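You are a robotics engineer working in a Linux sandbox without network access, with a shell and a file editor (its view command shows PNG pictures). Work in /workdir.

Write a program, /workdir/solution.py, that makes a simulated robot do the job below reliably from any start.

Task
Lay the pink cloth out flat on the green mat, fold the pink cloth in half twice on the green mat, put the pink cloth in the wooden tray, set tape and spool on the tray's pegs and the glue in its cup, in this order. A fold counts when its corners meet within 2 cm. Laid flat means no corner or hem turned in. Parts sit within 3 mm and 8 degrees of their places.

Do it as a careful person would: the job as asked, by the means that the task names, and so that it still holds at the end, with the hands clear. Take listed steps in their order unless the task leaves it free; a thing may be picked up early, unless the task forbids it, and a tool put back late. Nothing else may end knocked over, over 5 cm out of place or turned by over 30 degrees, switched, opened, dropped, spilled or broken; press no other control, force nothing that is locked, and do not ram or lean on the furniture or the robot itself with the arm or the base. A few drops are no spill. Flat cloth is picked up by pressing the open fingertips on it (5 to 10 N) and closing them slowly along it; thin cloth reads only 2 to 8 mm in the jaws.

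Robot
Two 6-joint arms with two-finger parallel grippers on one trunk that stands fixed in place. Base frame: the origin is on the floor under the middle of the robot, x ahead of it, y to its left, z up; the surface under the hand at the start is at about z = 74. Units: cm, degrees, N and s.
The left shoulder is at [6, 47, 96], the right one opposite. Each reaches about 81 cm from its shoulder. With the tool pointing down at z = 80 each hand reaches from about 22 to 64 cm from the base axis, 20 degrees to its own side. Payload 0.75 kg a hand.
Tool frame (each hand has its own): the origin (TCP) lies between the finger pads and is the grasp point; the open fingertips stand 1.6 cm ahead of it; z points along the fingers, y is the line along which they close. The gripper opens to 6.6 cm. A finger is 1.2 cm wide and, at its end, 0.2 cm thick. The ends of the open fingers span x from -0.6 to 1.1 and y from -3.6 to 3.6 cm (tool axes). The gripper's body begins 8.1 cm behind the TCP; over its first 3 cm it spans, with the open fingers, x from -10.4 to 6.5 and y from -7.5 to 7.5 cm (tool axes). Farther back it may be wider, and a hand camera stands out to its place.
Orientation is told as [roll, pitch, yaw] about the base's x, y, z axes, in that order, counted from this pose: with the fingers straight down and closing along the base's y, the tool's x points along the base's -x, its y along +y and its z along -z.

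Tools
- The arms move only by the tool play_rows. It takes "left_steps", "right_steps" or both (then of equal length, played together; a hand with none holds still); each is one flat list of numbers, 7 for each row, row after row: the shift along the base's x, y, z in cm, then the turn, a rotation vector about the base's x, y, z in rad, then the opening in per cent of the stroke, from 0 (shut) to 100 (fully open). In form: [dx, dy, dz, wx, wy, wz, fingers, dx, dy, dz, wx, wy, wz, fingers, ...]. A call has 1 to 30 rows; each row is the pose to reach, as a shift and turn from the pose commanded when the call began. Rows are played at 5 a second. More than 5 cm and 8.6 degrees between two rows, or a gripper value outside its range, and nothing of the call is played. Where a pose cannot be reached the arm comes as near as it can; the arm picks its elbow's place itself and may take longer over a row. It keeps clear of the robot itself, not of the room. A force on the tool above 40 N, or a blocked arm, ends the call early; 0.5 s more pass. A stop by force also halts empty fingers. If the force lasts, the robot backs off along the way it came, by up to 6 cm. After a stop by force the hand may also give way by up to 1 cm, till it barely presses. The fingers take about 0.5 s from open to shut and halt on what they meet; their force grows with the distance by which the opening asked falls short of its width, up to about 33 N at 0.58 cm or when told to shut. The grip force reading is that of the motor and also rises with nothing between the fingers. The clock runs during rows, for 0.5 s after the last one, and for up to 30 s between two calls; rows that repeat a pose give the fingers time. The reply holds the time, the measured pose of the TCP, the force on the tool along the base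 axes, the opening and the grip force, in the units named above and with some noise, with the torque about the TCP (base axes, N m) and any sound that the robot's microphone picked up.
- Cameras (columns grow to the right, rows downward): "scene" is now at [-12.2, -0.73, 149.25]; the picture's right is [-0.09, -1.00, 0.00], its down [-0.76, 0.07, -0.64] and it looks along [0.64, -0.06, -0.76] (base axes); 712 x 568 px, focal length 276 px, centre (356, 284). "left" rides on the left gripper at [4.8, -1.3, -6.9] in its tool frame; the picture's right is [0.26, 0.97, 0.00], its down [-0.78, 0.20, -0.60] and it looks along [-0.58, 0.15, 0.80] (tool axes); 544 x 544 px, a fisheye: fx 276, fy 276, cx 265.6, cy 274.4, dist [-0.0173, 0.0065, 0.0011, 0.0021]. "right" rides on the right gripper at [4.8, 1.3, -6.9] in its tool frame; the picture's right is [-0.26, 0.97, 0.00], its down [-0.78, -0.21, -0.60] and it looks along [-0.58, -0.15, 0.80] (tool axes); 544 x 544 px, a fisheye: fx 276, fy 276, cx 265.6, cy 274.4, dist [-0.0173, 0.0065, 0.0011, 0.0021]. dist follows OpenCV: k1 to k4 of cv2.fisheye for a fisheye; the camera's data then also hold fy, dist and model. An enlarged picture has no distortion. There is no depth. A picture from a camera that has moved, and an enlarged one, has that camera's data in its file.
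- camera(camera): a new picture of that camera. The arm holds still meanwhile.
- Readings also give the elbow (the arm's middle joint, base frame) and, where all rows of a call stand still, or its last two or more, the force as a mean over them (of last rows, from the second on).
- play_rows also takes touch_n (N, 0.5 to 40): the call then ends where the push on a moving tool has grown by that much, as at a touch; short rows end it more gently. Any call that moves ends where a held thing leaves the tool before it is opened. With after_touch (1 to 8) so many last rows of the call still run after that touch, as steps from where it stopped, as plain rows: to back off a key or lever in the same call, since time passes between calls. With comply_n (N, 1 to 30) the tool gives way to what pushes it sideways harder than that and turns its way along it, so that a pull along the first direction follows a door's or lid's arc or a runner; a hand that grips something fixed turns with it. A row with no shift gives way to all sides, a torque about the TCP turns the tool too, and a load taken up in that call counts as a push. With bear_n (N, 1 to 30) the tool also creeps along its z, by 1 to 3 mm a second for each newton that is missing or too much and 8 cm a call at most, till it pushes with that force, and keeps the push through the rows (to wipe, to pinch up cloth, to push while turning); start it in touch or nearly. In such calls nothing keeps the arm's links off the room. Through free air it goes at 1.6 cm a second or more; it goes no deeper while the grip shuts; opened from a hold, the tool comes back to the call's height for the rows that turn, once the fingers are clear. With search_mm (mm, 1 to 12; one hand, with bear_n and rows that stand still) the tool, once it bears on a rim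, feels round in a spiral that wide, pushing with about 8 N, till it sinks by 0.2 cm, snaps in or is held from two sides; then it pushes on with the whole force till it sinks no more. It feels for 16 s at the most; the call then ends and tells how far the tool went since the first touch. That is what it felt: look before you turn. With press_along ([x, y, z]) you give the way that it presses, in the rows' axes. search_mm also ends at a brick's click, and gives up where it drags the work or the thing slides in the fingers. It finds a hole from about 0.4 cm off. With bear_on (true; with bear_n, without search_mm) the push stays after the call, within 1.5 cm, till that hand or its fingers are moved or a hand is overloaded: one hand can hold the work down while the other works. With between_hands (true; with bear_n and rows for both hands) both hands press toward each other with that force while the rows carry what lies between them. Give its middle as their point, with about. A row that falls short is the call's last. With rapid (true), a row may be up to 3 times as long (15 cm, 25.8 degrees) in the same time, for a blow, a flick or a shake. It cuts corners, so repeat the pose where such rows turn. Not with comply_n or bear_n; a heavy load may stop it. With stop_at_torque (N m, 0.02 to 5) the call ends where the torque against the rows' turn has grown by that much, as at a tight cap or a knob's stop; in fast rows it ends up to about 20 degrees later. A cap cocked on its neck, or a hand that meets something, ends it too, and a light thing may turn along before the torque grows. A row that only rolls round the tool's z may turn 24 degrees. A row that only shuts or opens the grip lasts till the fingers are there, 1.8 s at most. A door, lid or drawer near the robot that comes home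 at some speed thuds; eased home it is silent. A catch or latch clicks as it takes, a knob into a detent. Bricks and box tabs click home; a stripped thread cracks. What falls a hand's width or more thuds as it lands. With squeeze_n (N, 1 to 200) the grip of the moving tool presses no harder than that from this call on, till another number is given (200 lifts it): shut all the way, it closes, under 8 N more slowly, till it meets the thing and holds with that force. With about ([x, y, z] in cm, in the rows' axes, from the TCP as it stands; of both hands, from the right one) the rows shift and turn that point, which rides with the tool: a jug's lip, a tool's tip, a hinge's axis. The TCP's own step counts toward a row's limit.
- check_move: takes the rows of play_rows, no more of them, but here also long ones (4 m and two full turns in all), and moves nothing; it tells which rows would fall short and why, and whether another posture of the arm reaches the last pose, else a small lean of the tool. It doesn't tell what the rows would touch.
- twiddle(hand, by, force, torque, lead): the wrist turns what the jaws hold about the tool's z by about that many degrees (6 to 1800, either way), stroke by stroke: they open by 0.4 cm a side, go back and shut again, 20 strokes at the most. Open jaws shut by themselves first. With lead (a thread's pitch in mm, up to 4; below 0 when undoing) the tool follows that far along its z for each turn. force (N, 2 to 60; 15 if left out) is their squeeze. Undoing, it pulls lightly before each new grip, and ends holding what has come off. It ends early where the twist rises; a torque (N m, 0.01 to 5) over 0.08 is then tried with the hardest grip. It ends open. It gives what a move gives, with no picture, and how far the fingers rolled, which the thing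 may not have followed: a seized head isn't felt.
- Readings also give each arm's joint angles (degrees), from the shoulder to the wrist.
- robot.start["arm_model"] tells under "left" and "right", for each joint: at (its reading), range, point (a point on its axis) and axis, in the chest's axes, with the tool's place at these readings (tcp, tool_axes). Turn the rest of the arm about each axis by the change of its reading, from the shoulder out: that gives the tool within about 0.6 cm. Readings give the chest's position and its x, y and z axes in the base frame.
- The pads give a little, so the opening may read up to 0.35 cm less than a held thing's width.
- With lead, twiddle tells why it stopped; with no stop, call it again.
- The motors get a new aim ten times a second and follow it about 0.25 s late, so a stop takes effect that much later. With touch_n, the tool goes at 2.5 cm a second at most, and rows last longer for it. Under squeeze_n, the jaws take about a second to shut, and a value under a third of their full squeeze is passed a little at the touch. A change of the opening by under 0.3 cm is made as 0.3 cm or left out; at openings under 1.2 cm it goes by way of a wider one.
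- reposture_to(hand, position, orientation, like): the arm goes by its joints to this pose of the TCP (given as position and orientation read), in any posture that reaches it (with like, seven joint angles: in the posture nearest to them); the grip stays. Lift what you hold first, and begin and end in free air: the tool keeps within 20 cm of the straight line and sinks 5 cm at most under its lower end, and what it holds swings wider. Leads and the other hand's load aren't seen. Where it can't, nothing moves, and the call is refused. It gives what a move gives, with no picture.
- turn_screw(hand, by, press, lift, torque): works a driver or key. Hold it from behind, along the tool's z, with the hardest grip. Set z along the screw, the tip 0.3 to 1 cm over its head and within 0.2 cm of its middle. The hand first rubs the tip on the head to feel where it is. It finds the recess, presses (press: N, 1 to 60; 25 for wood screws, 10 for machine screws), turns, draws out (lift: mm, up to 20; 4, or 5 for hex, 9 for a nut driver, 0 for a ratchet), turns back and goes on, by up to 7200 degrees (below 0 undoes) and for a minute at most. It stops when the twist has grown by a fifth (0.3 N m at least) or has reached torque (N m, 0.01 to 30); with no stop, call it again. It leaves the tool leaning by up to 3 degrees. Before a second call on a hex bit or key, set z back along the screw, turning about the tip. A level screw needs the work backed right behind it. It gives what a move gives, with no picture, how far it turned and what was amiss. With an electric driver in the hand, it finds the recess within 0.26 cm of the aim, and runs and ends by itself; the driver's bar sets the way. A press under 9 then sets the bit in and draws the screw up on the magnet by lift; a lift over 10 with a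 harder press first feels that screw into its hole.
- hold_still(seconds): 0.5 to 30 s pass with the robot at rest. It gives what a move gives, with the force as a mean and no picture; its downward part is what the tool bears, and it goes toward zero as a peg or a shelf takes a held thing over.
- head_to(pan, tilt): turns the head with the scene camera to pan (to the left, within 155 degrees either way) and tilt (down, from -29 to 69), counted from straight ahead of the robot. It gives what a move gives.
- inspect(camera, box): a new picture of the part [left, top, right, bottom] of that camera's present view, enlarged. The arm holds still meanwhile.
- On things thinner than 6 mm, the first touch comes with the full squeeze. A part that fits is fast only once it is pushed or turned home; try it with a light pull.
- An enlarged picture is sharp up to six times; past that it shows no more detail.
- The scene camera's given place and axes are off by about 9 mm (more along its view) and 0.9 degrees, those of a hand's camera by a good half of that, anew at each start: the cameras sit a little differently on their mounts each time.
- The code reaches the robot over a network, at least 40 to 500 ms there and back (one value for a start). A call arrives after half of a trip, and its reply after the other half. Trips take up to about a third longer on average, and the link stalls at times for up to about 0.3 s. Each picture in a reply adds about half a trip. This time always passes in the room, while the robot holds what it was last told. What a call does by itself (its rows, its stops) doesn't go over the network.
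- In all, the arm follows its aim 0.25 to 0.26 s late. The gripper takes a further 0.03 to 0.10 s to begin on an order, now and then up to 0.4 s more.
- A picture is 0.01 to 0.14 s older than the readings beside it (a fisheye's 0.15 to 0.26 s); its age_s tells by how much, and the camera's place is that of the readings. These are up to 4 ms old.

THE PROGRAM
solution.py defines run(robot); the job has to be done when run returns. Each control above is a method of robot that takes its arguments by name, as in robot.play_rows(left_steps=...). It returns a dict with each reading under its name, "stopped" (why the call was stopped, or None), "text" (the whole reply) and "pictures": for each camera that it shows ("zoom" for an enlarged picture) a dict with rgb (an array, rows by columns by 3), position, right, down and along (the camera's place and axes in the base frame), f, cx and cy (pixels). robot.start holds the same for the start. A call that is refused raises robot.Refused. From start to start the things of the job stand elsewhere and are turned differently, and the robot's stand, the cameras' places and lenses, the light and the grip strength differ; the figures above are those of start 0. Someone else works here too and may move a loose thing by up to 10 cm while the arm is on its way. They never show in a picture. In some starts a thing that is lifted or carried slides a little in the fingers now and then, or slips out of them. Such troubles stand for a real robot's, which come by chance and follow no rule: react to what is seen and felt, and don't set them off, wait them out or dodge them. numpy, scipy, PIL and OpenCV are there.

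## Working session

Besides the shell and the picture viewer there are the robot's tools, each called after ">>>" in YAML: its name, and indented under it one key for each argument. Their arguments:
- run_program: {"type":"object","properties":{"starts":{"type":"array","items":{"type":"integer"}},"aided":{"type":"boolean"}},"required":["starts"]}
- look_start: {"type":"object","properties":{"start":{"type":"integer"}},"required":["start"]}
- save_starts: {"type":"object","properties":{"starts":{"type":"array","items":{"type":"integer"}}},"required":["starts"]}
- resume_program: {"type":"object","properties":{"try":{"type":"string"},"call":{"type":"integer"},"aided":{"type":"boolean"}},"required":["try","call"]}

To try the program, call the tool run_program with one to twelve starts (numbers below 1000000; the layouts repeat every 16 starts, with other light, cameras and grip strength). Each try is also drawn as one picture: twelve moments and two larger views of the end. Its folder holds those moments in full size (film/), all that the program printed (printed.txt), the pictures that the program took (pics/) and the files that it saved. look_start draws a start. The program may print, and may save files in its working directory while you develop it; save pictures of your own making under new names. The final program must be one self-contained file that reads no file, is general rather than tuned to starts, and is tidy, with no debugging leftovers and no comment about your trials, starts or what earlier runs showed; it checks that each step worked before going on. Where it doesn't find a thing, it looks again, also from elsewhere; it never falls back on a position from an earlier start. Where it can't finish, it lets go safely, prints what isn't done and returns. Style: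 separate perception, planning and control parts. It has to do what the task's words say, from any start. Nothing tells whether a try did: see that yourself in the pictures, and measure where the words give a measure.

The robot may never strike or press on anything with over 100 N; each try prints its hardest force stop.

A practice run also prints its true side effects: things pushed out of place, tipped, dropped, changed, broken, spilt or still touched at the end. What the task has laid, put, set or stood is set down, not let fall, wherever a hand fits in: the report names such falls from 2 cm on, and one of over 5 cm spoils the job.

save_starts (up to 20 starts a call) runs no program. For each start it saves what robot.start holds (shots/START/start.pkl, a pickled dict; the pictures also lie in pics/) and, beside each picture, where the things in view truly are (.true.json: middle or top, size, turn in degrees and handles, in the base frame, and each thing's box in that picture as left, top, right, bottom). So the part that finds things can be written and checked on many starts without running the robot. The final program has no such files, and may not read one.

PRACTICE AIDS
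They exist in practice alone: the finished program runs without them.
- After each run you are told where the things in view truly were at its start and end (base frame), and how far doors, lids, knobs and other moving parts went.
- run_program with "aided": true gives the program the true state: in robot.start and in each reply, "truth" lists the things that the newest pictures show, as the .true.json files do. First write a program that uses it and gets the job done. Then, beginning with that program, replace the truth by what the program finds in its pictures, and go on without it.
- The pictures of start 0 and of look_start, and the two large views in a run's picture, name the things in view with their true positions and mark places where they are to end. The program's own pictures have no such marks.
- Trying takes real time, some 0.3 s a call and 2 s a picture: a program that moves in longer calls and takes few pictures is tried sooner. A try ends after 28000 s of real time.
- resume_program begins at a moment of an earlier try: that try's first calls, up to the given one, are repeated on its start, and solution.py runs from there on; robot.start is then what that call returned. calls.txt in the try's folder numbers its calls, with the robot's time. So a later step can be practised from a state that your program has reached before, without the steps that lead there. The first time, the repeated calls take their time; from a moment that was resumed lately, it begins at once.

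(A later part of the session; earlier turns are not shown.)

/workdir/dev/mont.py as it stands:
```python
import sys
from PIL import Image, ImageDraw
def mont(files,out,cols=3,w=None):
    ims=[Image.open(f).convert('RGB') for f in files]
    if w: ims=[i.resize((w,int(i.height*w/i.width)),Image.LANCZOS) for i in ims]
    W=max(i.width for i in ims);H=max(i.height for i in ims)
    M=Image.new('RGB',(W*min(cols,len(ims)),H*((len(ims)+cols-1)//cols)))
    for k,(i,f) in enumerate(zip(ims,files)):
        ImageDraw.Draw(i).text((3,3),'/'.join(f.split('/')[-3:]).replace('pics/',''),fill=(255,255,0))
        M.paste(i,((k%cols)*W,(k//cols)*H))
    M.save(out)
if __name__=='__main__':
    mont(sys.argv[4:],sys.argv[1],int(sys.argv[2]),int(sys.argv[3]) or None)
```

```bash
cd /workdir; cat dev/build.sh; cat dev/f1.py; cat dev/harness.py; cat dev/hooks.py; ls -t dev | head -30
```

```text
#!/bin/bash
cd /workdir; cat src/*.py dev/$1.py dev/harness.py > solution.py; python3 -m py_compile solution.py; python3 -m pyflakes solution.py 2>/dev/null | head
_LIMIT = 620
_ZOOM = True
_HANDPICS = True
_INPICS = False
_VARY = dict(ARCH_BERTH=(5.5, 8.0), ARCH_INSET=(1.5, 2.4), ARCH_WIDTH=(3.4, 2.4), SKIM=(0.1, -0.15))
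def run(robot):
    rig = Rig(robot)
    rig.calibrate()
    try:
        for tries in range(3):
            Spreader(rig, tries > 0).run()
            try:
                Folder(rig, 1.0).run()
            except Spoilt as t:
                print("starting over (not really)", t)
                ClothHands(rig).put_down()
                if "2 folds" not in str(t): continue
            Stower(rig).run(5.0)
            break
    except (SystemError, Spoilt, Trouble) as t:
        print("gave up cloth", repr(t))
        ClothHands(rig).put_down()
    if _S["t"] < _LIMIT:
        try: Setter(rig).run()
        except Trouble as t: print("gave up", t); rig.let_go_safely()


# ======================================================================== dev harness
import time as _time, pickle as _pickle, traceback as _tb, os as _os, glob as _glob
np.set_printoptions(precision=1, suppress=True, linewidth=250)
_log = open("log.txt", "a")
_T0 = _time.time()
_S = {"t": 0.0, "n": 0, "call": 0, "pic": 0}
_print = print
_START = _os.getcwd().split("start")[-1]
def print(*a):
    _log.write("[%d %.0fs] " % (_S["call"], _S["t"]) + " ".join("%.2f" % x if isinstance(x, float) else str(x) for x in a) + "\n"); _log.flush()
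class _Robot:
    def __init__(s, r): s._r = r; s.start = r.start; s.Refused = r.Refused
    def __getattr__(s, n):
        f = getattr(s._r, n)
        def g(**k):
            r = f(**k); _S["call"] += 1; _S["t"] = r.get("t", _S["t"])
            if r.get("stopped"): print("   STOP", r["stopped"])
            if n == "play_rows":
                x = [l for l in r["text"].split("\n") if not l.startswith(("left", "right", "chest", "head", "t:", "stop"))]
                if x: print("   TEXT", x)
            if r.get("pictures"):
                _S["truth"] = r.get("truth") or []
            return r
        return g
def _truth(name):
    x = [t for t in _S.get("truth", []) if t["name"] == name]
    return x[-1] if x else None
def _save(name, rgb):
    _S["n"] += 1; n = "d%03d_%s.jpg" % (_S["n"], name); cv2.imwrite(n, np.ascontiguousarray(rgb[..., ::-1]), [1, 88]); return n
def _wrap(owner, name, after=None, before=None):
    if not (name in owner if isinstance(owner, dict) else hasattr(owner, name)): return
    f = owner[name] if isinstance(owner, dict) else getattr(owner, name)
    def g(*a, **k):
        if before: before(*a, **k)
        r = f(*a, **k)
        if after: after(r, *a, **k)
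        return r
    if isinstance(owner, dict): owner[name] = g
    else: setattr(owner, name, g)
def _dump(rig, path="state.pkl"):
    _pickle.dump(dict(arms={s: a.__dict__ for s, a in rig.arms.items()}, mat=tuple(rig.mat), scene=rig.scene.__dict__, shift=_S.get("shift", 0), empty=getattr(rig, "empty", None), tray=rig.tray and tuple(rig.tray), standing={p.name: f for p, f in rig.standing.items()}), open(path, "wb"))
def _restore(robot, run):
    d = _pickle.load(open("/workdir/runs/%s_start%s/state.pkl" % (run, _START), "rb"))
    rig = Rig.__new__(Rig); rig.robot = robot; rig.reply = robot.hold_still(seconds=0.5); rig.arms = {}
    for s in SIDES:
        rig.arms[s] = Arm.__new__(Arm); rig.arms[s].__dict__.update(d["arms"][s])
    rig.mat = Frame(*d["mat"]); rig.scene = View.__new__(View); rig.scene.__dict__.update(d["scene"]); _S["shift"] = d["shift"]
    rig.tray = Frame(*d["tray"]) if d.get("tray") else Frame(rig.mat.to_base([7.0, -37.0]), rig.mat.yaw); rig.standing = {p: d["standing"][p.name] for p in PARTS if p.name in d.get("standing", {})}
    rig.empty = d.get("empty") or {s: 0.0 for s in SIDES}
    rig.lag = {s: np.zeros(6) for s in SIDES}; rig.opening = {s: rig.width(s) if rig.width(s) > 1.0 else 0.0 for s in SIDES}; rig.aim = {}
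    for s in SIDES:
        rig.opening[s] = min(rig.opening[s], STROKE); p, R = rig.pose(s); rig.aim[s] = Place(p, bearing(R[:, 1]) - 90.0)
    _S["rig"] = rig
    return rig
def _draw(o, view, centre, half):
    if half == 36.0: return
    top = TopView(view, o.middle if o else centre, 27 if not o or o.area > 400 else 16, MAT_Z + .3, .12 if not o or o.area > 400 else .071)
    im = top.rgb.copy()
    if o:
        for c in o.corners():
            cv2.line(im, *[tuple(top.to_pixels(p).round().astype(int).tolist()) for p in (c.xy, c.xy + 1.5 * c.inward)], (0, 0, 255), 1)
    t = _truth("pink cloth")
    if t:
        for i, c in enumerate(t["own_corners"]):
            u = top.to_pixels(np.array(c[:2]) + _S.get("shift", 0)).round().astype(int).tolist(); cv2.circle(im, u, 4, (255, 255, 0), 1); cv2.putText(im, str(i), (u[0] + 5, u[1]), 0, .4, (255, 255, 0))
    name = _save("scene", im); _S["im"] = (top, im, name)
    print("  look", name, o and "cover %.2f" % (o.area / CLOTH ** 2), t and t["own_corners"], t and t["lies_open"])
_wrap(globals(), "find_cloth", lambda o, view, centre, half, *a, **k: _draw(o, view, centre, half))
def _mark(w, outline, places, opening, *a, **k):
    top, im, name = _S["im"]
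    for p in places.values():
        for k in (1, -1): cv2.circle(im, top.to_pixels(p.p[:2] + k * toward(p.heading + 90.0) * opening / 2).round().astype(int).tolist(), 3, (0, 255, 255), -1)
    cv2.imwrite(name, np.ascontiguousarray(im[..., ::-1]))
_wrap(ClothHands, "hover", None, _mark)
def _cal_after(r, rig):
    t = _truth("green mat"); _S["rig"] = rig
    if t: _S["shift"] = rig.mat.origin - t["top"][:2]
    print("calibrated", rig.mat, _S.get("shift"), [len(a.sightings) for a in rig.arms.values()], getattr(rig, "empty", None)); _dump(rig)
_wrap(Rig, "calibrate", _cal_after)
if _os.path.exists("/workdir/dev/hooks.py"): exec(open("/workdir/dev/hooks.py").read())
_run = run
def run(robot):
    try: _run(_Robot(robot))
    except Exception: print(_tb.format_exc()); _print("EXC", _tb.format_exc()[-200:])
    if "rig" in _S: _dump(_S["rig"])
    print("real time %.0f" % (_time.time() - _T0))
np.set_printoptions(precision=2, suppress=True, linewidth=250)
def _tc():
    t = _truth("pink cloth"); return t and np.array(t["own_corners"]) + at(_S.get("shift", np.zeros(2)), -74.3)
def _g(g): return (g.side, "B%+d/%d" % (g.blade.roll, g.blade.heading) if g.blade else "P", g.stand.p[:2], round(g.stand.heading), round(g.stand.tilt), round(float(g.cost), 1))
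_wrap(ClothHands, "take", lambda r, w, o, grips, *a, **k: print("  take", [_g(g) for g in grips], "->", r, [w.rig.width(s) for s in SIDES]))
_wrap(Pair, "stretch", lambda r, p, most: print("   stretched %.1f -> %.1f" % (_S["span"], p.span)), lambda p, most: _S.update(span=p.span))
def _stage(w, *a, _n=""):
    if _S["t"] > globals().get("_LIMIT", 1e9) and _n in ("find_diagonal", "lay_from_end"): raise SystemError("time")
    print("STAGE", _n, [w.rig.width(s) for s in SIDES])
for _c, _ns in ((Spreader, "find_diagonal trail find_end lay_from_end"), (Folder, "fold_once turn_strip take_crease_end turn_over"), (Stower, "take_packet draw_into fetch"), (Setter, "run")):
    for _n in _ns.split(): _wrap(_c, _n, None, lambda w, *a, _n=_n: _stage(w, _n=_n))
_wrap(globals(), "open_ends", lambda r, o, *a: print("   hems", [(round(wrap(bearing(h.second.xy - h.first.xy) - 90.0)), round(float(h.doubt), 1)) for h in find_hems(o)[:4]]))
def _shape(s): return "cover %.3f sides %s diag %s dents %s cham %s ext %.1f mid %s" % (s.cover, s.sides, s.diagonals, s.dents, s.chamfers, s.extent, s.corners.mean(0))
def _flat_after(r, w, s):
    c = _tc(); x = ""
    if c is not None:
        i = [int(np.argmin(np.linalg.norm(c[:, :2] - p, axis=1))) for p in s.corners]; c = c[i]; _S["order"] = i
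        x = "TRUE open %s sides %s z %s err %s" % (_truth("pink cloth")["lies_open"], np.linalg.norm(c - np.roll(c, -1, 0), axis=1).round(1), c[:, 2].round(1), (s.corners - c[:, :2]).round(1).tolist())
    if s.cover > 0.6: print("  flat?", r, "flaw %.2f" % s.flaw_as_open(), _shape(s), x)
_wrap(Spreader, "is_flat", _flat_after)
def _fold_after(r, s, folds):
    c = _tc(); x = ""
    if c is not None:
        c = c[_S.get("order", [0, 1, 2, 3])]; d = np.linalg.norm(c[:, None] - c, axis=2)
        x = "TRUE gap %.1f" % (np.sort(d, 1)[:, 1].max() if folds == 1 else d.max()) + " far-near L %s R %s" % ((c[0] - c[1]).round(1), (c[3] - c[2]).round(1)) + (" L-R %s" % ((c[0] + c[1] - c[2] - c[3]) / 2).round(1) if folds == 2 else "")
    print("  folded?", folds, "flaw %.2f" % r, _shape(s), x)
_wrap(Sheet, "flaw_as_folded", _fold_after)
def _zoom(w, *a):
    if not globals().get("_ZOOM"): return
    o = find_cloth(w.rig.table_view(np.array([47.0, -12.0]), (25.0, 45.0)), np.array([47.0, -12.0]), 36.0)
    if o: _save("zoom", w.rig.table_view(o.middle, np.ptp(o.points, axis=0) / 2 + 2.0, 1.0).rgb)
for _c, _n in ((Folder, "fold_once"), (Folder, "turn_over")): _wrap(_c, _n, lambda r, w, *a: _zoom(w))
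_wrap(Stower, "is_stowed", lambda r, w, *a: print("STOWED", r))
_PN = {'tape': 'narrow green tape roll', 'spool': 'copper wire spool', 'glue': 'small white glue bottle'}
def _show_part(view, part, foot, axis, text):
    t = _truth(_PN[part.name]); im = view.rgb.copy(); lean = Rotation.align_vectors([axis], [UP])[0].as_matrix()
    for u in view.pixels(foot + rings_seen(part, part.rims, (view.p - foot) @ lean, 24)[0] @ lean.T): cv2.circle(im, u.round().astype(int).tolist(), 1, (255, 0, 255), -1)
    if _S.get("tray"):
        for u in view.pixels(np.array([at(_S["tray"].to_base(p), TRAY_Z) for p in [(TRAY_NEAR, y) for y in range(-12, 13)] + [(x, y) for x in range(-21, -12) for y in (-12.5, 12.5)]])): cv2.circle(im, u.round().astype(int).tolist(), 1, (0, 255, 255), -1)
    print("   fit", part.name, _save(part.name, im), text, "axis", np.degrees(axis[:2]), "local", _S.get("tray") and _S["tray"].to_local(foot) - part.seat, "z %.2f" % foot[2], "truth", t and (t["centre"], t["tilt"]))
_wrap(globals(), "fit_part", lambda r, view, part, foot, axes, spread: view.lens is not None and spread is not UPRIGHT and _show_part(view, part, r[0], r[1], "moved %s share %.2f" % (r[0] - foot, r[2])))
_wrap(globals(), "refit_part", lambda r, view, part, e: _show_part(view, part, e if r is None else r, UP, "refit %s" % (None if r is None else r - e)))
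def _tray_after(r, view, tray):
    if r: _S["tray"] = r
    if view.lens is not None: print("   tray", r and (r.origin - tray.origin, round(r.yaw - tray.yaw, 2)))
_wrap(globals(), "fit_tray", _tray_after)
_wrap(Rig, "survey", lambda r, w: print("SURVEY", w.tray, [(p.name, w.tray.to_local(f) - p.seat, _truth(_PN[p.name]) and (_truth(_PN[p.name])["centre"], _truth(_PN[p.name])["tilt"])) for p, f in w.standing.items()]))
_wrap(Room, "grasp", lambda r, room, part, foot: print("  grasp", part.name, r, "clear %.2f" % room.hand_clearance(r, grasp_opening(part))))
_wrap(Setter, "pick", lambda r, w, *a: print("  picked", w.rig.width("right"), r))
_wrap(Setter, "insert", lambda r, w, *a: print("  inserted", r))
_wrap(Rig, "sink", lambda r, rig, side, *a, **k: print("     sink", r, rig.tips(side) - rig.aim[side].p, rig.reply[side + "_wrist_force"], rig.width(side)))
def _hand_pic(rig, sides, name):
    if not globals().get("_HANDPICS"): return ""
    keep = _S.get("truth")
    names = [_save(name + "_" + s[0], cv2.resize(View(rig.robot.camera(camera=s)["pictures"][s]).rgb[130:490, 90:450], (300, 300), interpolation=cv2.INTER_AREA)) for s in sides]
    _S["truth"] = keep
    return names
def _st(rig, sides): return [(s[0], rig.tips(s), np.array(rig.reply[s + "_wrist_force"])) for s in sides]
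import random as _random
_rnd = _random.Random(int(_START) + 1000)
def _vary(w, *a):
    if globals().get("_VARY"):
        g = globals(); g.update({k: _rnd.choice(v) for k, v in _VARY.items()})
_wrap(ClothHands, "look", None, _vary)
def _low(rig, side):
    p, R = rig.pose(side); return (p + R @ TIPS - R[:, 1] * np.sign(R[2, 1]) * rig.width(side) / 2 - 0.6 * abs(R[2, 0]) * UP) - [0, 0, MAT_Z]
def _slide_in(self, strokes, width, _f=ClothHands.slide_in):
    rig = self.rig; follow = rig.follow; n = [0]
    def spy(*a, **k):
        r = follow(*a, **k); n[0] += 1
        if n[0] == 1: print("     mouth", _st(rig, strokes), [k.inward for k in strokes.values()], _hand_pic(rig, strokes, "mouth"))
        else: print("     slid", r and "stopped", [(s[0], _low(rig, s) - at(k.point(0.7), k.floor - MAT_Z), round(k.slant()), np.array(rig.reply[s + "_wrist_force"])) for s, k in strokes.items()])
        return r
    rig.follow = spy
    try: _f(self, strokes, width)
    finally: del rig.follow
    print("     vary", {k: globals()[k] for k in globals().get("_VARY", {})})
ClothHands.slide_in = _slide_in
_wrap(Rig, "shut", None, lambda rig, *sides: print("     atcorner", [(s[0], _low(rig, s), rig.tips(s) - rig.aim[s].p) for s in sides], _hand_pic(rig, sides, "in") if globals().get("_INPICS") else ""))
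_wrap(Rig, "untangle", None, lambda rig, side: print("UNTANGLE", side, rig.reply[side + "_joint angles"], rig.tips(side)))
_wrap(ClothHands, "scoop", lambda r, w, *a: print("  scooped", w.rig.width("right")))
def _clear_after(r, rig, paths, *a, **k):
    for s in paths:
        if not r and k.get("settle") and norm(rig.tips(s) - paths[s][-1].p) > 2.5: print("     SHORT", s, paths[s][-1].p, rig.tips(s), rig.reply[s + "_joint angles"])
    if "right" in paths and rig.tray is not None:
        room = rig.room("right"); room.posts = room.posts[:-2]
        c = min(room.hand_clearance(p, rig.opening["right"]) for p in paths["right"])
        if c < 0.3: print("     TIGHT %.1f" % c, [p.p for p in paths["right"]][-2:])
_wrap(Rig, "follow", _clear_after)
slides.py
brief.py
mock.py
f1.py
hooks.py
src_118
arch.py
mouths.py
t7.py
t9.py
harness.py
t8.py
queue
r13.py
r12.py
r11.py
r10.py
last.sh
r9.py
r8.py
r7.py
r6.py
p2.py
t6.py
t5.py
t4.py
t2.py
t3.py
t1.py
p1.py
```

```bash
cd /workdir; for s in 4 5 6 7 8 9 10 11 12 13 14 15; do echo "== $s"; grep -E "folded\?|flat\? True|STOWED|scooped|STAGE (fold|turn|take|draw)" runs/119_start$s/log.txt | sed -E 's/cover [0-9.]+ sides/S/; s/diag \[[^]]*\]//; s/ext [0-9.]+//' | cut -c1-260; done; cat dev/r13.py; ls dev/queue; cat dev/last.sh
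```

```text
== 4
[92 208s]   flat? True flaw 0.55 S [35.07 35.33 34.83 34.63]  dents [0.28 0.18 0.33 0.19] cham [0.35 0.51 0.76 0.24]  mid [46.02 -2.18] TRUE open 0.99 sides [34.9 35.2 35.3 34.8] z [0. 0. 0. 0.] err [[-0.3, -0.2], [-0.4, -0.3], [-0.2, -0.4], [-0.7, -0.0]]
[93 208s] STAGE fold_once [1.15, 1.22]
[105 234s] STAGE turn_over [0.18, 0.18]
[118 254s]   folded? 1 flaw 0.75 S [17.47 35.17 17.85 35.37]  dents [0.21 0.14 0.05 0.42] cham [0.43 0.4  0.23 0.7 ]  mid [46.29 -2.79] TRUE gap 1.7 far-near L [ 0.7 -0.1 -0.6] R [ 0.9 -0.9 -1.1]
[118 254s] STAGE turn_strip [1.19, 1.19]
[125 274s]   folded? 1 flaw 0.40 S [35.42 17.5  35.36 17.09]  dents [0.28 0.12 0.13 0.17] cham [0.22 0.67 0.34 0.06]  mid [46.71 -4.36] TRUE gap 1.7 far-near L [ 0.3  0.6 -0.6] R [ 1.3  0.4 -1.1]
[141 309s]   folded? 1 flaw 0.27 S [35.32 16.94 35.05 17.33]  dents [0.12 0.1  0.05 0.11] cham [0.33 0.3  0.22 0.02]  mid [46.45 -5.51] TRUE gap 1.7 far-near L [ 0.   0.5 -0.6] R [ 1.2  0.6 -1.1]
[141 309s] STAGE turn_strip [1.19, 6.16]
[148 324s]   folded? 1 flaw 0.27 S [35.32 17.06 35.05 17.19]  dents [0.1  0.11 0.1  0.11] cham [0.23 0.42 0.09 0.16]  mid [45.41 -3.18] TRUE gap 1.8 far-near L [ 0.   0.5 -0.6] R [ 1.2  0.7 -1.1]
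[159 349s] STAGE take_crease_end [0.22, 0.0]
[167 361s]   scooped 0.25
[167 361s] STAGE turn_over [0.22, 0.25]
[180 384s]   folded? 2 flaw 0.92 S [17.68 18.02 17.37 16.95]  dents [0.14 0.09 0.12 0.52] cham [0.9  0.38 0.47 0.15]  mid [46.03 -3.23] TRUE gap 3.1 far-near L [-0.3  0.4  1.3] R [ 0.9  0.4 -0.6] L-R [ 2.2 -1.2  0.3]
[182 384s]   folded? 2 flaw 0.94 S [17.66 18.04 17.43 16.96]  dents [0.14 0.11 0.15 0.51] cham [0.9  0.36 0.53 0.16]  mid [46.03 -3.23] TRUE gap 3.1 far-near L [-0.3  0.4  1.3] R [ 0.9  0.4 -0.6] L-R [ 2.2 -1.2  0.3]
[182 384s] STAGE take_packet [1.4, 2.2]
[189 396s]   scooped 0.68
[190 397s] STAGE draw_into [1.4, 0.65]
[201 417s] STOWED False
== 5
[131 332s]   flat? True flaw 0.66 S [34.32 34.96 34.96 34.59]  dents [0.72 0.2  0.1  0.12] cham [0.93 0.15 0.18 0.62]  mid [47.19 -0.62] TRUE open 0.99 sides [34.8 35.7 34.9 32.3] z [2.5 0.  0.  0.3] err [[-0.2, 2.1], [-0.1, -0.4], [-0.0, 0.4], [-0.0, -0.3]]
== 6
[220 593s]   flat? True flaw 0.62 S [34.41 34.77 35.07 34.71]  dents [0.1  0.25 0.34 0.26] cham [0.87 0.16 0.71 0.23]  mid [46.99 -5.45] TRUE open 0.98 sides [34.7 34.9 35.  34.5] z [0.  0.  0.  0.1] err [[-0.5, 0.7], [-0.2, -0.6], [-0.3, -0.4], [-0.2, 0.5]]
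[221 593s] STAGE fold_once [1.17, 1.24]
[234 622s] STAGE turn_over [0.16, 0.16]
[247 645s]   folded? 1 flaw 0.18 S [17.19 35.09 17.25 34.88]  dents [0.03 0.19 0.05 0.2 ] cham [0.19 0.32 0.15 0.2 ]  mid [47.   -5.79] TRUE gap 1.4 far-near L [ 0.5 -0.2 -1.3] R [ 0.6 -0.7 -0.2]
[247 645s] STAGE turn_strip [1.17, 1.15]
[254 666s]   folded? 1 flaw 0.41 S [34.79 17.3  35.1  17.24]  dents [0.19 0.05 0.1  0.1 ] cham [0.33 0.73 0.32 0.13]  mid [46.93 -3.45] TRUE gap 1.5 far-near L [ 0.3  0.5 -1.4] R [ 0.8  0.3 -0.2]
[265 694s] STAGE take_crease_end [0.21, 0.0]
[274 708s]   scooped 0.00
[278 716s]   folded? 1 flaw 0.82 S [34.81 15.62 33.84 17.49]  dents [0.2  0.52 0.51 0.22] cham [0.69 0.71 0.98 0.45]  mid [45.82 -2.84] TRUE gap 1.7 far-near L [ 0.4  0.  -1. ] R [ 1.6 -0.6 -0.2]
[289 744s] STAGE take_crease_end [0.2, 1.2]
[299 762s]   folded? 1 flaw 0.89 S [35.91 16.51 34.33 17.04]  dents [0.61 0.32 0.47 0.22] cham [ 1.6   0.86  0.97 -0.13]  mid [45.17 -2.23] TRUE gap 3.1 far-near L [ 1.5  0.5 -1. ] R [ 2.5 -1.8 -0.1]
== 7
== 8
[92 216s]   flat? True flaw 0.69 S [34.53 35.15 35.29 34.1 ]  dents [0.25 0.27 0.19 0.44] cham [0.27 0.71 0.45 0.41]  mid [46.74 -6.91] TRUE open 0.98 sides [34.7 35.3 34.6 33.7] z [0.9 0.  0.  0.6] err [[-0.1, 0.1], [0.1, 0.3], [-0.4, 0.5], [0.3, -0.3]]
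[93 216s] STAGE fold_once [1.18, 1.24]
[105 242s] STAGE turn_over [0.15, 0.15]
[118 264s]   folded? 1 flaw 0.49 S [17.1  34.62 17.59 34.96]  dents [0.05 0.33 0.03 0.27] cham [-0.03  0.38  0.15  0.74]  mid [48.66 -8.1 ] TRUE gap 0.8 far-near L [-0.4 -0.6 -0.3] R [-0.5 -0.5  0. ]
[118 264s] STAGE turn_strip [1.24, 1.15]
[125 284s]   folded? 1 flaw 0.34 S [34.57 17.16 34.88 17.29]  dents [0.3  0.   0.06 0.11] cham [0.61 0.33 0.24 0.24]  mid [46.66 -2.91] TRUE gap 0.7 far-near L [ 0.5 -0.3 -0.2] R [ 0.5 -0.5  0. ]
[136 311s] STAGE take_crease_end [0.15, 0.0]
[144 324s]   scooped 0.00
[148 332s]   folded? 1 flaw 0.40 S [35.19 17.15 34.9  17.42]  dents [0.25 0.17 0.19 0.08] cham [0.71 0.36 0.27 0.21]  mid [45.32 -3.42] TRUE gap 1.0 far-near L [ 0.8 -0.2 -0.3] R [ 0.8 -0.6  0. ]
[160 358s] STAGE take_crease_end [0.22, 1.21]
[168 370s]   scooped 0.19
[168 370s] STAGE turn_over [0.22, 0.19]
[181 394s]   folded? 2 flaw 1.27 S [17.55 17.7  16.81 18.37]  dents [0.1  0.15 0.05 1.11] cham [0.82 0.44 0.01 1.65]  mid [47.   -1.26] TRUE gap 1.4 far-near L [-0.8 -0.2  0.2] R [ 1.2 -0.5 -0.1] L-R [-0.1  0.6  0.3]
[184 396s]   folded? 2 flaw 1.26 S [17.52 17.7  16.83 18.36]  dents [0.1  0.17 0.05 1.1 ] cham [0.81 0.43 0.04 1.63]  mid [46.98 -1.27] TRUE gap 1.4 far-near L [-0.8 -0.2  0.2] R [ 1.2 -0.5 -0.1] L-R [-0.1  0.6  0.3]
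[184 396s] STAGE take_packet [6.23, 6.17]
[191 409s]   scooped 0.25
[192 410s] STAGE draw_into [6.23, 0.22]
[203 430s]   folded? 2 flaw 2.21 S [17.31 19.31 16.96 18.99]  dents [0.08 0.17 0.27 0.6 ] cham [1.73 0.69 1.22 0.26]  mid [ 54.82 -47.04] TRUE gap 3.5 far-near L [-1.4  1.9  0. ] R [-0.3  2.7 -0.1] L-R [ 0.9 -0.7 -0.1]
[203 430s] STOWED True
== 9
[238 623s]   flat? True flaw 1.06 S [34.77 34.49 34.84 35.61]  dents [0.06 0.46 0.24 0.33] cham [0.86 0.45 1.48 0.59]  mid [46.73  0.26] TRUE open 0.99 sides [33.6 32.9 33.2 33.3] z [1.8 0.  0.  0. ] err [[0.7, 2.5], [-0.4, -0.3], [-1.6, -2.0], [-0.0, 0.1]]
== 10
[185 467s]   flat? True flaw 0.41 S [35.01 35.35 34.88 34.58]  dents [0.22 0.09 0.19 0.22] cham [ 0.57  0.18  0.43 -0.17]  mid [47.13 -6.34] TRUE open 1.0 sides [35.  35.3 35.2 35. ] z [0.  0.  0.  0.8] err [[0.2, -0.3], [0.2, -0.1], [0.1, -0.1], [-0.2, 0.1]]
[186 467s] STAGE fold_once [1.25, 1.25]
[199 497s] STAGE turn_over [0.18, 0.14]
[212 519s]   folded? 1 flaw 0.90 S [17.66 35.58 16.15 36.  ]  dents [0.02 0.14 0.08 0.51] cham [ 0.26  0.28 -0.    0.54]  mid [47.36 -2.3 ] TRUE gap 1.6 far-near L [ 0.6 -0.5 -0.6] R [-0.9 -1.2  0.5]
[212 519s] STAGE turn_strip [1.18, 1.22]
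[219 540s]   folded? 1 flaw 0.46 S [35.18 17.49 34.96 16.81]  dents [0.3  0.11 0.2  0.16] cham [0.83 0.44 0.32 0.28]  mid [46.81 -3.96] TRUE gap 1.8 far-near L [ 0.7  0.5 -0.3] R [ 1.2 -1.2  0.5]
[231 569s] STAGE take_crease_end [0.19, 0.0]
[239 582s]   scooped 0.18
[239 582s] STAGE turn_over [0.19, 0.18]
[252 608s]   folded? 2 flaw 0.91 S [17.44 18.01 17.77 17.82]  dents [0.09 0.17 0.02 0.3 ] cham [1.08 0.21 0.23 1.  ]  mid [48.63 -2.28] TRUE gap 2.5 far-near L [-1.3  1.7  0.2] R [ 1.6 -1.7  0. ] L-R [0.8 0.7 0.1]
[254 608s]   folded? 2 flaw 0.82 S [17.5  17.92 17.77 17.82]  dents [0.09 0.2  0.03 0.31] cham [1.08 0.26 0.14 1.01]  mid [48.62 -2.26] TRUE gap 2.5 far-near L [-1.3  1.7  0.2] R [ 1.6 -1.7  0. ] L-R [0.8 0.7 0.1]
[254 608s] STAGE take_packet [1.39, 2.18]
[261 622s]   scooped 0.26
[262 623s] STAGE draw_into [1.39, 0.24]
[273 644s]   folded? 2 flaw 1.69 S [17.76 18.61 17.01 18.79]  dents [0.12 0.18 0.32 0.42] cham [1.3  0.12 0.51 0.35]  mid [ 55.35 -47.27] TRUE gap 3.1 far-near L [-1.8  2.5  0.2] R [ 1.6 -1.   0. ] L-R [0.9 0.6 0.1]
[273 644s] STOWED True
== 11
[144 398s]   flat? True flaw 0.49 S [34.55 34.76 35.7  34.56]  dents [0.11 0.2  0.18 0.64] cham [0.25 0.1  0.46 0.47]  mid [47.28 -2.47] TRUE open 0.99 sides [34.8 35.2 35.5 34.6] z [0.5 0.  0.  0.3] err [[0.1, -0.2], [0.4, -0.3], [-0.2, 0.1], [0.0, -0.2]]
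[145 398s] STAGE fold_once [1.19, 1.19]
[157 431s] STAGE turn_over [0.14, 0.14]
[170 455s]   folded? 1 flaw 0.31 S [17.13 35.28 17.41 35.01]  dents [0.19 0.19 0.08 0.31] cham [0.44 0.37 0.56 0.17]  mid [47.06 -2.03] TRUE gap 1.0 far-near L [-0.5  0.1 -0.1] R [ 0.3  1.  -0.1]
[170 455s] STAGE turn_strip [1.15, 1.22]
[177 478s]   folded? 1 flaw 0.46 S [35.56 17.34 34.59 17.21]  dents [0.23 0.03 0.1  0.17] cham [0.6  0.47 0.31 0.18]  mid [46.77 -3.54] TRUE gap 1.0 far-near L [-0.1 -0.4 -0.2] R [-1.   0.3  0. ]
[188 507s] STAGE take_crease_end [0.22, 0.0]
[196 522s]   scooped 0.25
[196 522s] STAGE turn_over [0.22, 0.25]
[209 550s]   folded? 2 flaw 1.02 S [15.49 18.   18.12 17.74]  dents [0.15 0.17 0.11 0.13] cham [ 0.23 -0.06  0.94 -0.24]  mid [48.37 -3.39] TRUE gap 4.0 far-near L [ 0.2 -1.   0.1] R [-0.7  0.3 -0.1] L-R [-0.2 -3.4  0.2]
[212 552s]   folded? 2 flaw 0.97 S [15.54 18.02 18.07 17.72]  dents [0.15 0.18 0.07 0.13] cham [ 0.24 -0.03  0.87 -0.31]  mid [48.38 -3.38] TRUE gap 4.0 far-near L [ 0.2 -1.   0.1] R [-0.7  0.3 -0.1] L-R [-0.2 -3.4  0.2]
[212 552s] STAGE take_packet [6.19, 6.23]
[219 567s]   scooped 0.18
[220 568s] STAGE draw_into [6.19, 0.18]
[231 590s] STOWED False
== 12
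== 13
[107 247s]   flat? True flaw 0.49 S [34.36 34.43 34.91 34.44]  dents [0.11 0.14 0.17 0.44] cham [0.25 0.17 0.1  0.24]  mid [47.47 -1.64] TRUE open 0.99 sides [34.1 35.3 35.  33.9] z [2.  0.  0.  0.7] err [[0.1, 0.7], [-0.3, -0.7], [0.2, 0.1], [0.1, 0.2]]
[108 247s] STAGE fold_once [1.17, 1.22]
[120 280s] STAGE turn_over [0.17, 0.17]
[133 301s]   folded? 1 flaw 0.50 S [17.19 35.22 17.6  34.98]  dents [0.06 0.08 0.11 0.44] cham [0.17 0.3  0.41 0.56]  mid [47.15 -1.59] TRUE gap 0.9 far-near L [ 0.4 -0.8  0.1] R [-0.3 -0.5  0. ]
[133 301s] STAGE turn_strip [1.17, 1.17]
[140 321s]   folded? 1 flaw 0.43 S [35.27 17.24 34.71 17.06]  dents [0.17 0.15 0.15 0.18] cham [0.52 0.78 0.17 0.34]  mid [46.8  -3.37] TRUE gap 0.9 far-near L [0.8 0.3 0.1] R [ 0.7 -0.6  0. ]
[152 348s] STAGE take_crease_end [0.2, 0.0]
[160 361s]   scooped 0.00
[164 368s]   folded? 1 flaw 0.44 S [35.54 16.8  34.38 17.33]  dents [0.16 0.12 0.22 0.23] cham [0.74 0.73 0.02 0.36]  mid [46.18 -3.16] TRUE gap 1.3 far-near L [0.6 0.3 0.1] R [ 1.1 -0.7  0. ]
[175 394s] STAGE take_crease_end [0.21, 1.2]
[185 411s]   folded? 1 flaw 0.45 S [35.55 17.04 34.38 17.15]  dents [0.08 0.13 0.24 0.18] cham [0.62 0.67 0.11 0.4 ]  mid [45.31 -3.1 ] TRUE gap 1.4 far-near L [0.7 0.4 0.1] R [ 1.2 -0.8  0. ]
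[197 437s] STAGE take_crease_end [0.17, 3.5]
[204 447s]   scooped 0.00
[208 455s]   folded? 1 flaw 0.52 S [35.09 16.17 34.22 17.28]  dents [0.07 0.25 0.14 0.13] cham [ 0.57  0.26 -0.1   0.29]  mid [44.43 -3.72] TRUE gap 1.8 far-near L [0.7 0.2 0. ] R [ 1.7 -0.7  0. ]
[208 455s] STAGE turn_strip [1.17, 1.2]
[215 471s]   folded? 1 flaw 0.39 S [35.09 16.51 34.61 17.46]  dents [0.08 0.25 0.13 0.15] cham [ 0.7   0.26 -0.09  0.46]  mid [45.26 -3.05] TRUE gap 1.3 far-near L [0.7 0.2 0.1] R [ 1.1 -0.6  0. ]
[227 498s] STAGE take_crease_end [0.16, 0.0]
[234 508s]   scooped 0.00
== 14
[257 669s]   flat? True flaw 0.65 S [34.78 35.05 35.48 34.33]  dents [0.17 0.23 0.13 0.75] cham [0.91 0.91 0.55 0.62]  mid [46.95 -7.3 ] TRUE open 0.99 sides [33.8 34.6 35.4 34.1] z [0. 0. 0. 0.] err [[0.4, 0.0], [-0.5, 0.4], [-0.3, -0.0], [-0.2, -0.2]]
[258 669s] STAGE fold_once [1.17, 1.15]
[271 698s] STAGE turn_over [0.14, 0.16]
[284 721s]   folded? 1 flaw 0.77 S [17.17 35.46 17.78 35.23]  dents [0.06 0.11 0.   0.48] cham [1.39 0.02 0.5  0.19]  mid [47.91 -5.24] TRUE gap 2.2 far-near L [ 1.9 -0.5 -1. ] R [ 0.6 -1.  -1.3]
[284 721s] STAGE turn_strip [1.24, 1.24]
[291 743s]   folded? 1 flaw 0.60 S [35.16 17.54 35.38 17.42]  dents [0.16 0.11 0.07 0.09] cham [0.01 1.08 0.32 0.28]  mid [46.76 -4.18] TRUE gap 2.4 far-near L [ 0.8  2.  -1. ] R [ 1.   0.1 -0.3]
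[302 770s] STAGE take_crease_end [0.16, 0.0]
[310 784s]   scooped 0.22
[310 784s] STAGE turn_over [0.16, 0.22]
[323 809s]   folded? 2 flaw 2.25 S [17.19 18.74 16.16 19.35]  dents [0.05 0.14 0.36 0.15] cham [0.48 0.1  1.23 0.13]  mid [47.36 -5.91] TRUE gap 15.9 far-near L [ 9.9 12.2  0.2] R [ 1.5 -0.1  0.1] L-R [-4.3 -6.4  0. ]
[326 811s]   folded? 2 flaw 2.23 S [17.09 18.73 16.26 19.33]  dents [0.05 0.19 0.38 0.09] cham [0.39 0.09 1.26 0.19]  mid [47.35 -5.9 ] TRUE gap 15.9 far-near L [ 9.9 12.2  0.2] R [ 1.5 -0.1  0.1] L-R [-4.3 -6.4  0. ]
[326 811s] STAGE take_packet [6.23, 6.19]
[333 829s]   scooped 0.43
[334 830s] STAGE draw_into [6.23, 0.41]
[345 852s] STOWED False
== 15
[244 663s]   flat? True flaw 1.09 S [34.83 35.12 34.55 34.65]  dents [0.18 0.29 0.17 0.2 ] cham [0.22 1.52 0.14 0.24]  mid [46.46 -2.69] TRUE open 0.99 sides [33.  33.5 34.8 34.3] z [0.6 0.  0.  0.9] err [[-0.1, 0.2], [-2.1, 1.6], [0.4, 0.0], [0.2, -0.2]]
[245 663s] STAGE fold_once [1.22, 1.15]
[257 698s] STAGE turn_over [0.18, 0.22]
[270 726s]   folded? 1 flaw 1.02 S [17.89 35.08 15.27 35.19]  dents [0.06 0.18 0.03 0.24] cham [ 0.41  0.41 -0.01  0.35]  mid [45.68 -3.39] TRUE gap 1.9 far-near L [ 0.7  1.  -1.5] R [-0.8 -0.2 -0.2]

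def hv(rig, side, name="hv"):
    v = rig.hand_view(side); _save(name, v.rgb); return v

def wide(rig, name="wide", c=(45.0, -5.0), half=(24.0, 24.0), h=10.0):
    _save(name, rig.table_view(np.array(c), half, h).rgb)

def run(robot):
    q = open("/workdir/dev/queue").read().strip().split("\n"); open("/workdir/dev/queue", "w").write("\n".join(q[1:]))
    src, cmd = q[0].split(" ", 1)
    rig = _restore(robot, src); w = Folder(rig, 1.0); print(q[0]); eval(cmd)

def order(w):
    sh = Sheet(w.look(), w.rig.mat)
    c = np.array(_truth("pink cloth")["own_corners"])[:, :2] + _S["shift"]; _S["order"] = [int(np.argmin(np.linalg.norm(c - p, axis=1))) for p in sh.corners]
    if sh.cover < 0.6: o = np.argsort(-c[:, 0]); _S["order"] = [o[0], o[2], o[3], o[1]]
    print("corner errors", (sh.corners - c[_S["order"]]).round(1).tolist()); return sh

def tc(rig, text, save=False):
    v = rig.table_view(np.array([44.0, -4.0]), (20.0, 22.0), 16.0)
    if save: _save("wide", v.rgb)
    c = (np.array(_truth("pink cloth")["own_corners"]) + at(_S["shift"], -74.3))[_S["order"]]
    print("  TC", text, "far-near L", c[0] - c[1], "R", c[3] - c[2], "near-tips", [(c[k] - rig.tips(s) + [0, 0, 74.3]).round(1) for s, k in zip(SIDES, (1, 2))], "far", c[0], c[3], [rig.width(s) for s in SIDES])

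def arches(w, along=5.5, inside=2.4, close=3.4, force=6.0, lean=55.0, width=4.2, bite=2.4, tail=2.0, low=0.35, pics=True, go=True, folds=1):
    rig = w.rig; sh = order(w)
    F = {s: Frame(sh.corners[k], bearing(sh.inwards[j]) + SIGN[s] * 90.0) for s, k, j in (("left", 1, 0), ("right", 2, 2))}
    P = lambda s, x, d: F[s].to_base([x, -SIGN[s] * d])
    places = {s: plan_pinch(rig.arms[s], Spot(P(s, along, inside), sh.inwards[j]), [0]) for s, j in zip(SIDES, (0, 2))}
    w.hover(sh.outline, places, 6.2)
    rig.home_in({s: p.moved(0.5 * UP) for s, p in places.items()}, 0.25, slack=0.4)
    rig.gather(SIDES, force, close)
    X = {s: F[s].to_local(rig.tips(s))[0] for s in SIDES}; print("X", X)
    def blade(s, x, depth, height, width=width):
        place = sideways_place(s, at(P(s, x, depth), MAT_Z + height), F[s].yaw, lean)
        across = rig.arms[s].rotation(place)[:, 1]
        return place.moved(across * np.sign(across[2]) * width / 2)
    rig.follow({s: [rig.place(s).moved(5 * UP)] for s in SIDES}, speed=1.5)
    rig.follow({s: [blade(s, X[s], -5.0, 5.0), blade(s, X[s], -3.0, 1.2), blade(s, X[s], -1.5, low)] for s in SIDES}, opening=width, speed=2.0, settle=2)
    rig.follow({s: [blade(s, X[s], -1.5, low)] for s in SIDES}, speed=1.0, settle=1)
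    print("before", [rig.tips(s) - blade(s, X[s], -1.5, low).p for s in SIDES]); tc(rig, "arches", pics)
    if pics: hv(rig, "left"); hv(rig, "right")
    rig.follow({s: [blade(s, X[s], bite + 0.1, low)] for s in SIDES}, speed=0.8, settle=1, may_stop=True); tc(rig, "in")
    if pics: hv(rig, "left"); hv(rig, "right")
    rig.follow({s: [blade(s, tail, bite + 0.1, low + 0.2)] for s in SIDES}, speed=0.8, settle=1, may_stop=True); tc(rig, "slid")
    rig.follow({s: [blade(s, tail, bite + 0.1, low + 0.3, wd) for wd in (2.0, 1.0)] for s in SIDES}, opening=2.0, speed=0.8)
    if rig.fingers(SIDES, 0.0): rig.fingers(SIDES, 0.0)
    tc(rig, "shut")
    if pics: hv(rig, "left"); hv(rig, "right")
    if not go: return
    w.BITES = {"left": bite, "right": bite}; w.TAIL = tail
    w.turn_over(sh); tc(rig, "free"); Sheet(w.look(), rig.mat).flaw_as_folded(folds)
_ZOOM=True
dev/queue
#!/bin/bash
# usage: last.sh N [cols] [width] [pattern]  - logs of the last N runs and a montage of their pictures
cd /workdir; date +%H:%M; n=${1:-1}; rs=$(ls -d runs/* | tail -$n)
for r in $rs; do echo "== $r"; grep -v "   pull \[" $r/log.txt | cut -c1-${W:-250}; done
rm -f /tmp/m.png; f=""; for r in $rs; do f="$f $(ls $r/d*${4:-}*.jpg 2>/dev/null)"; done
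python3 dev/mont.py /tmp/m.png ${2:-4} ${3:-400} $f
```

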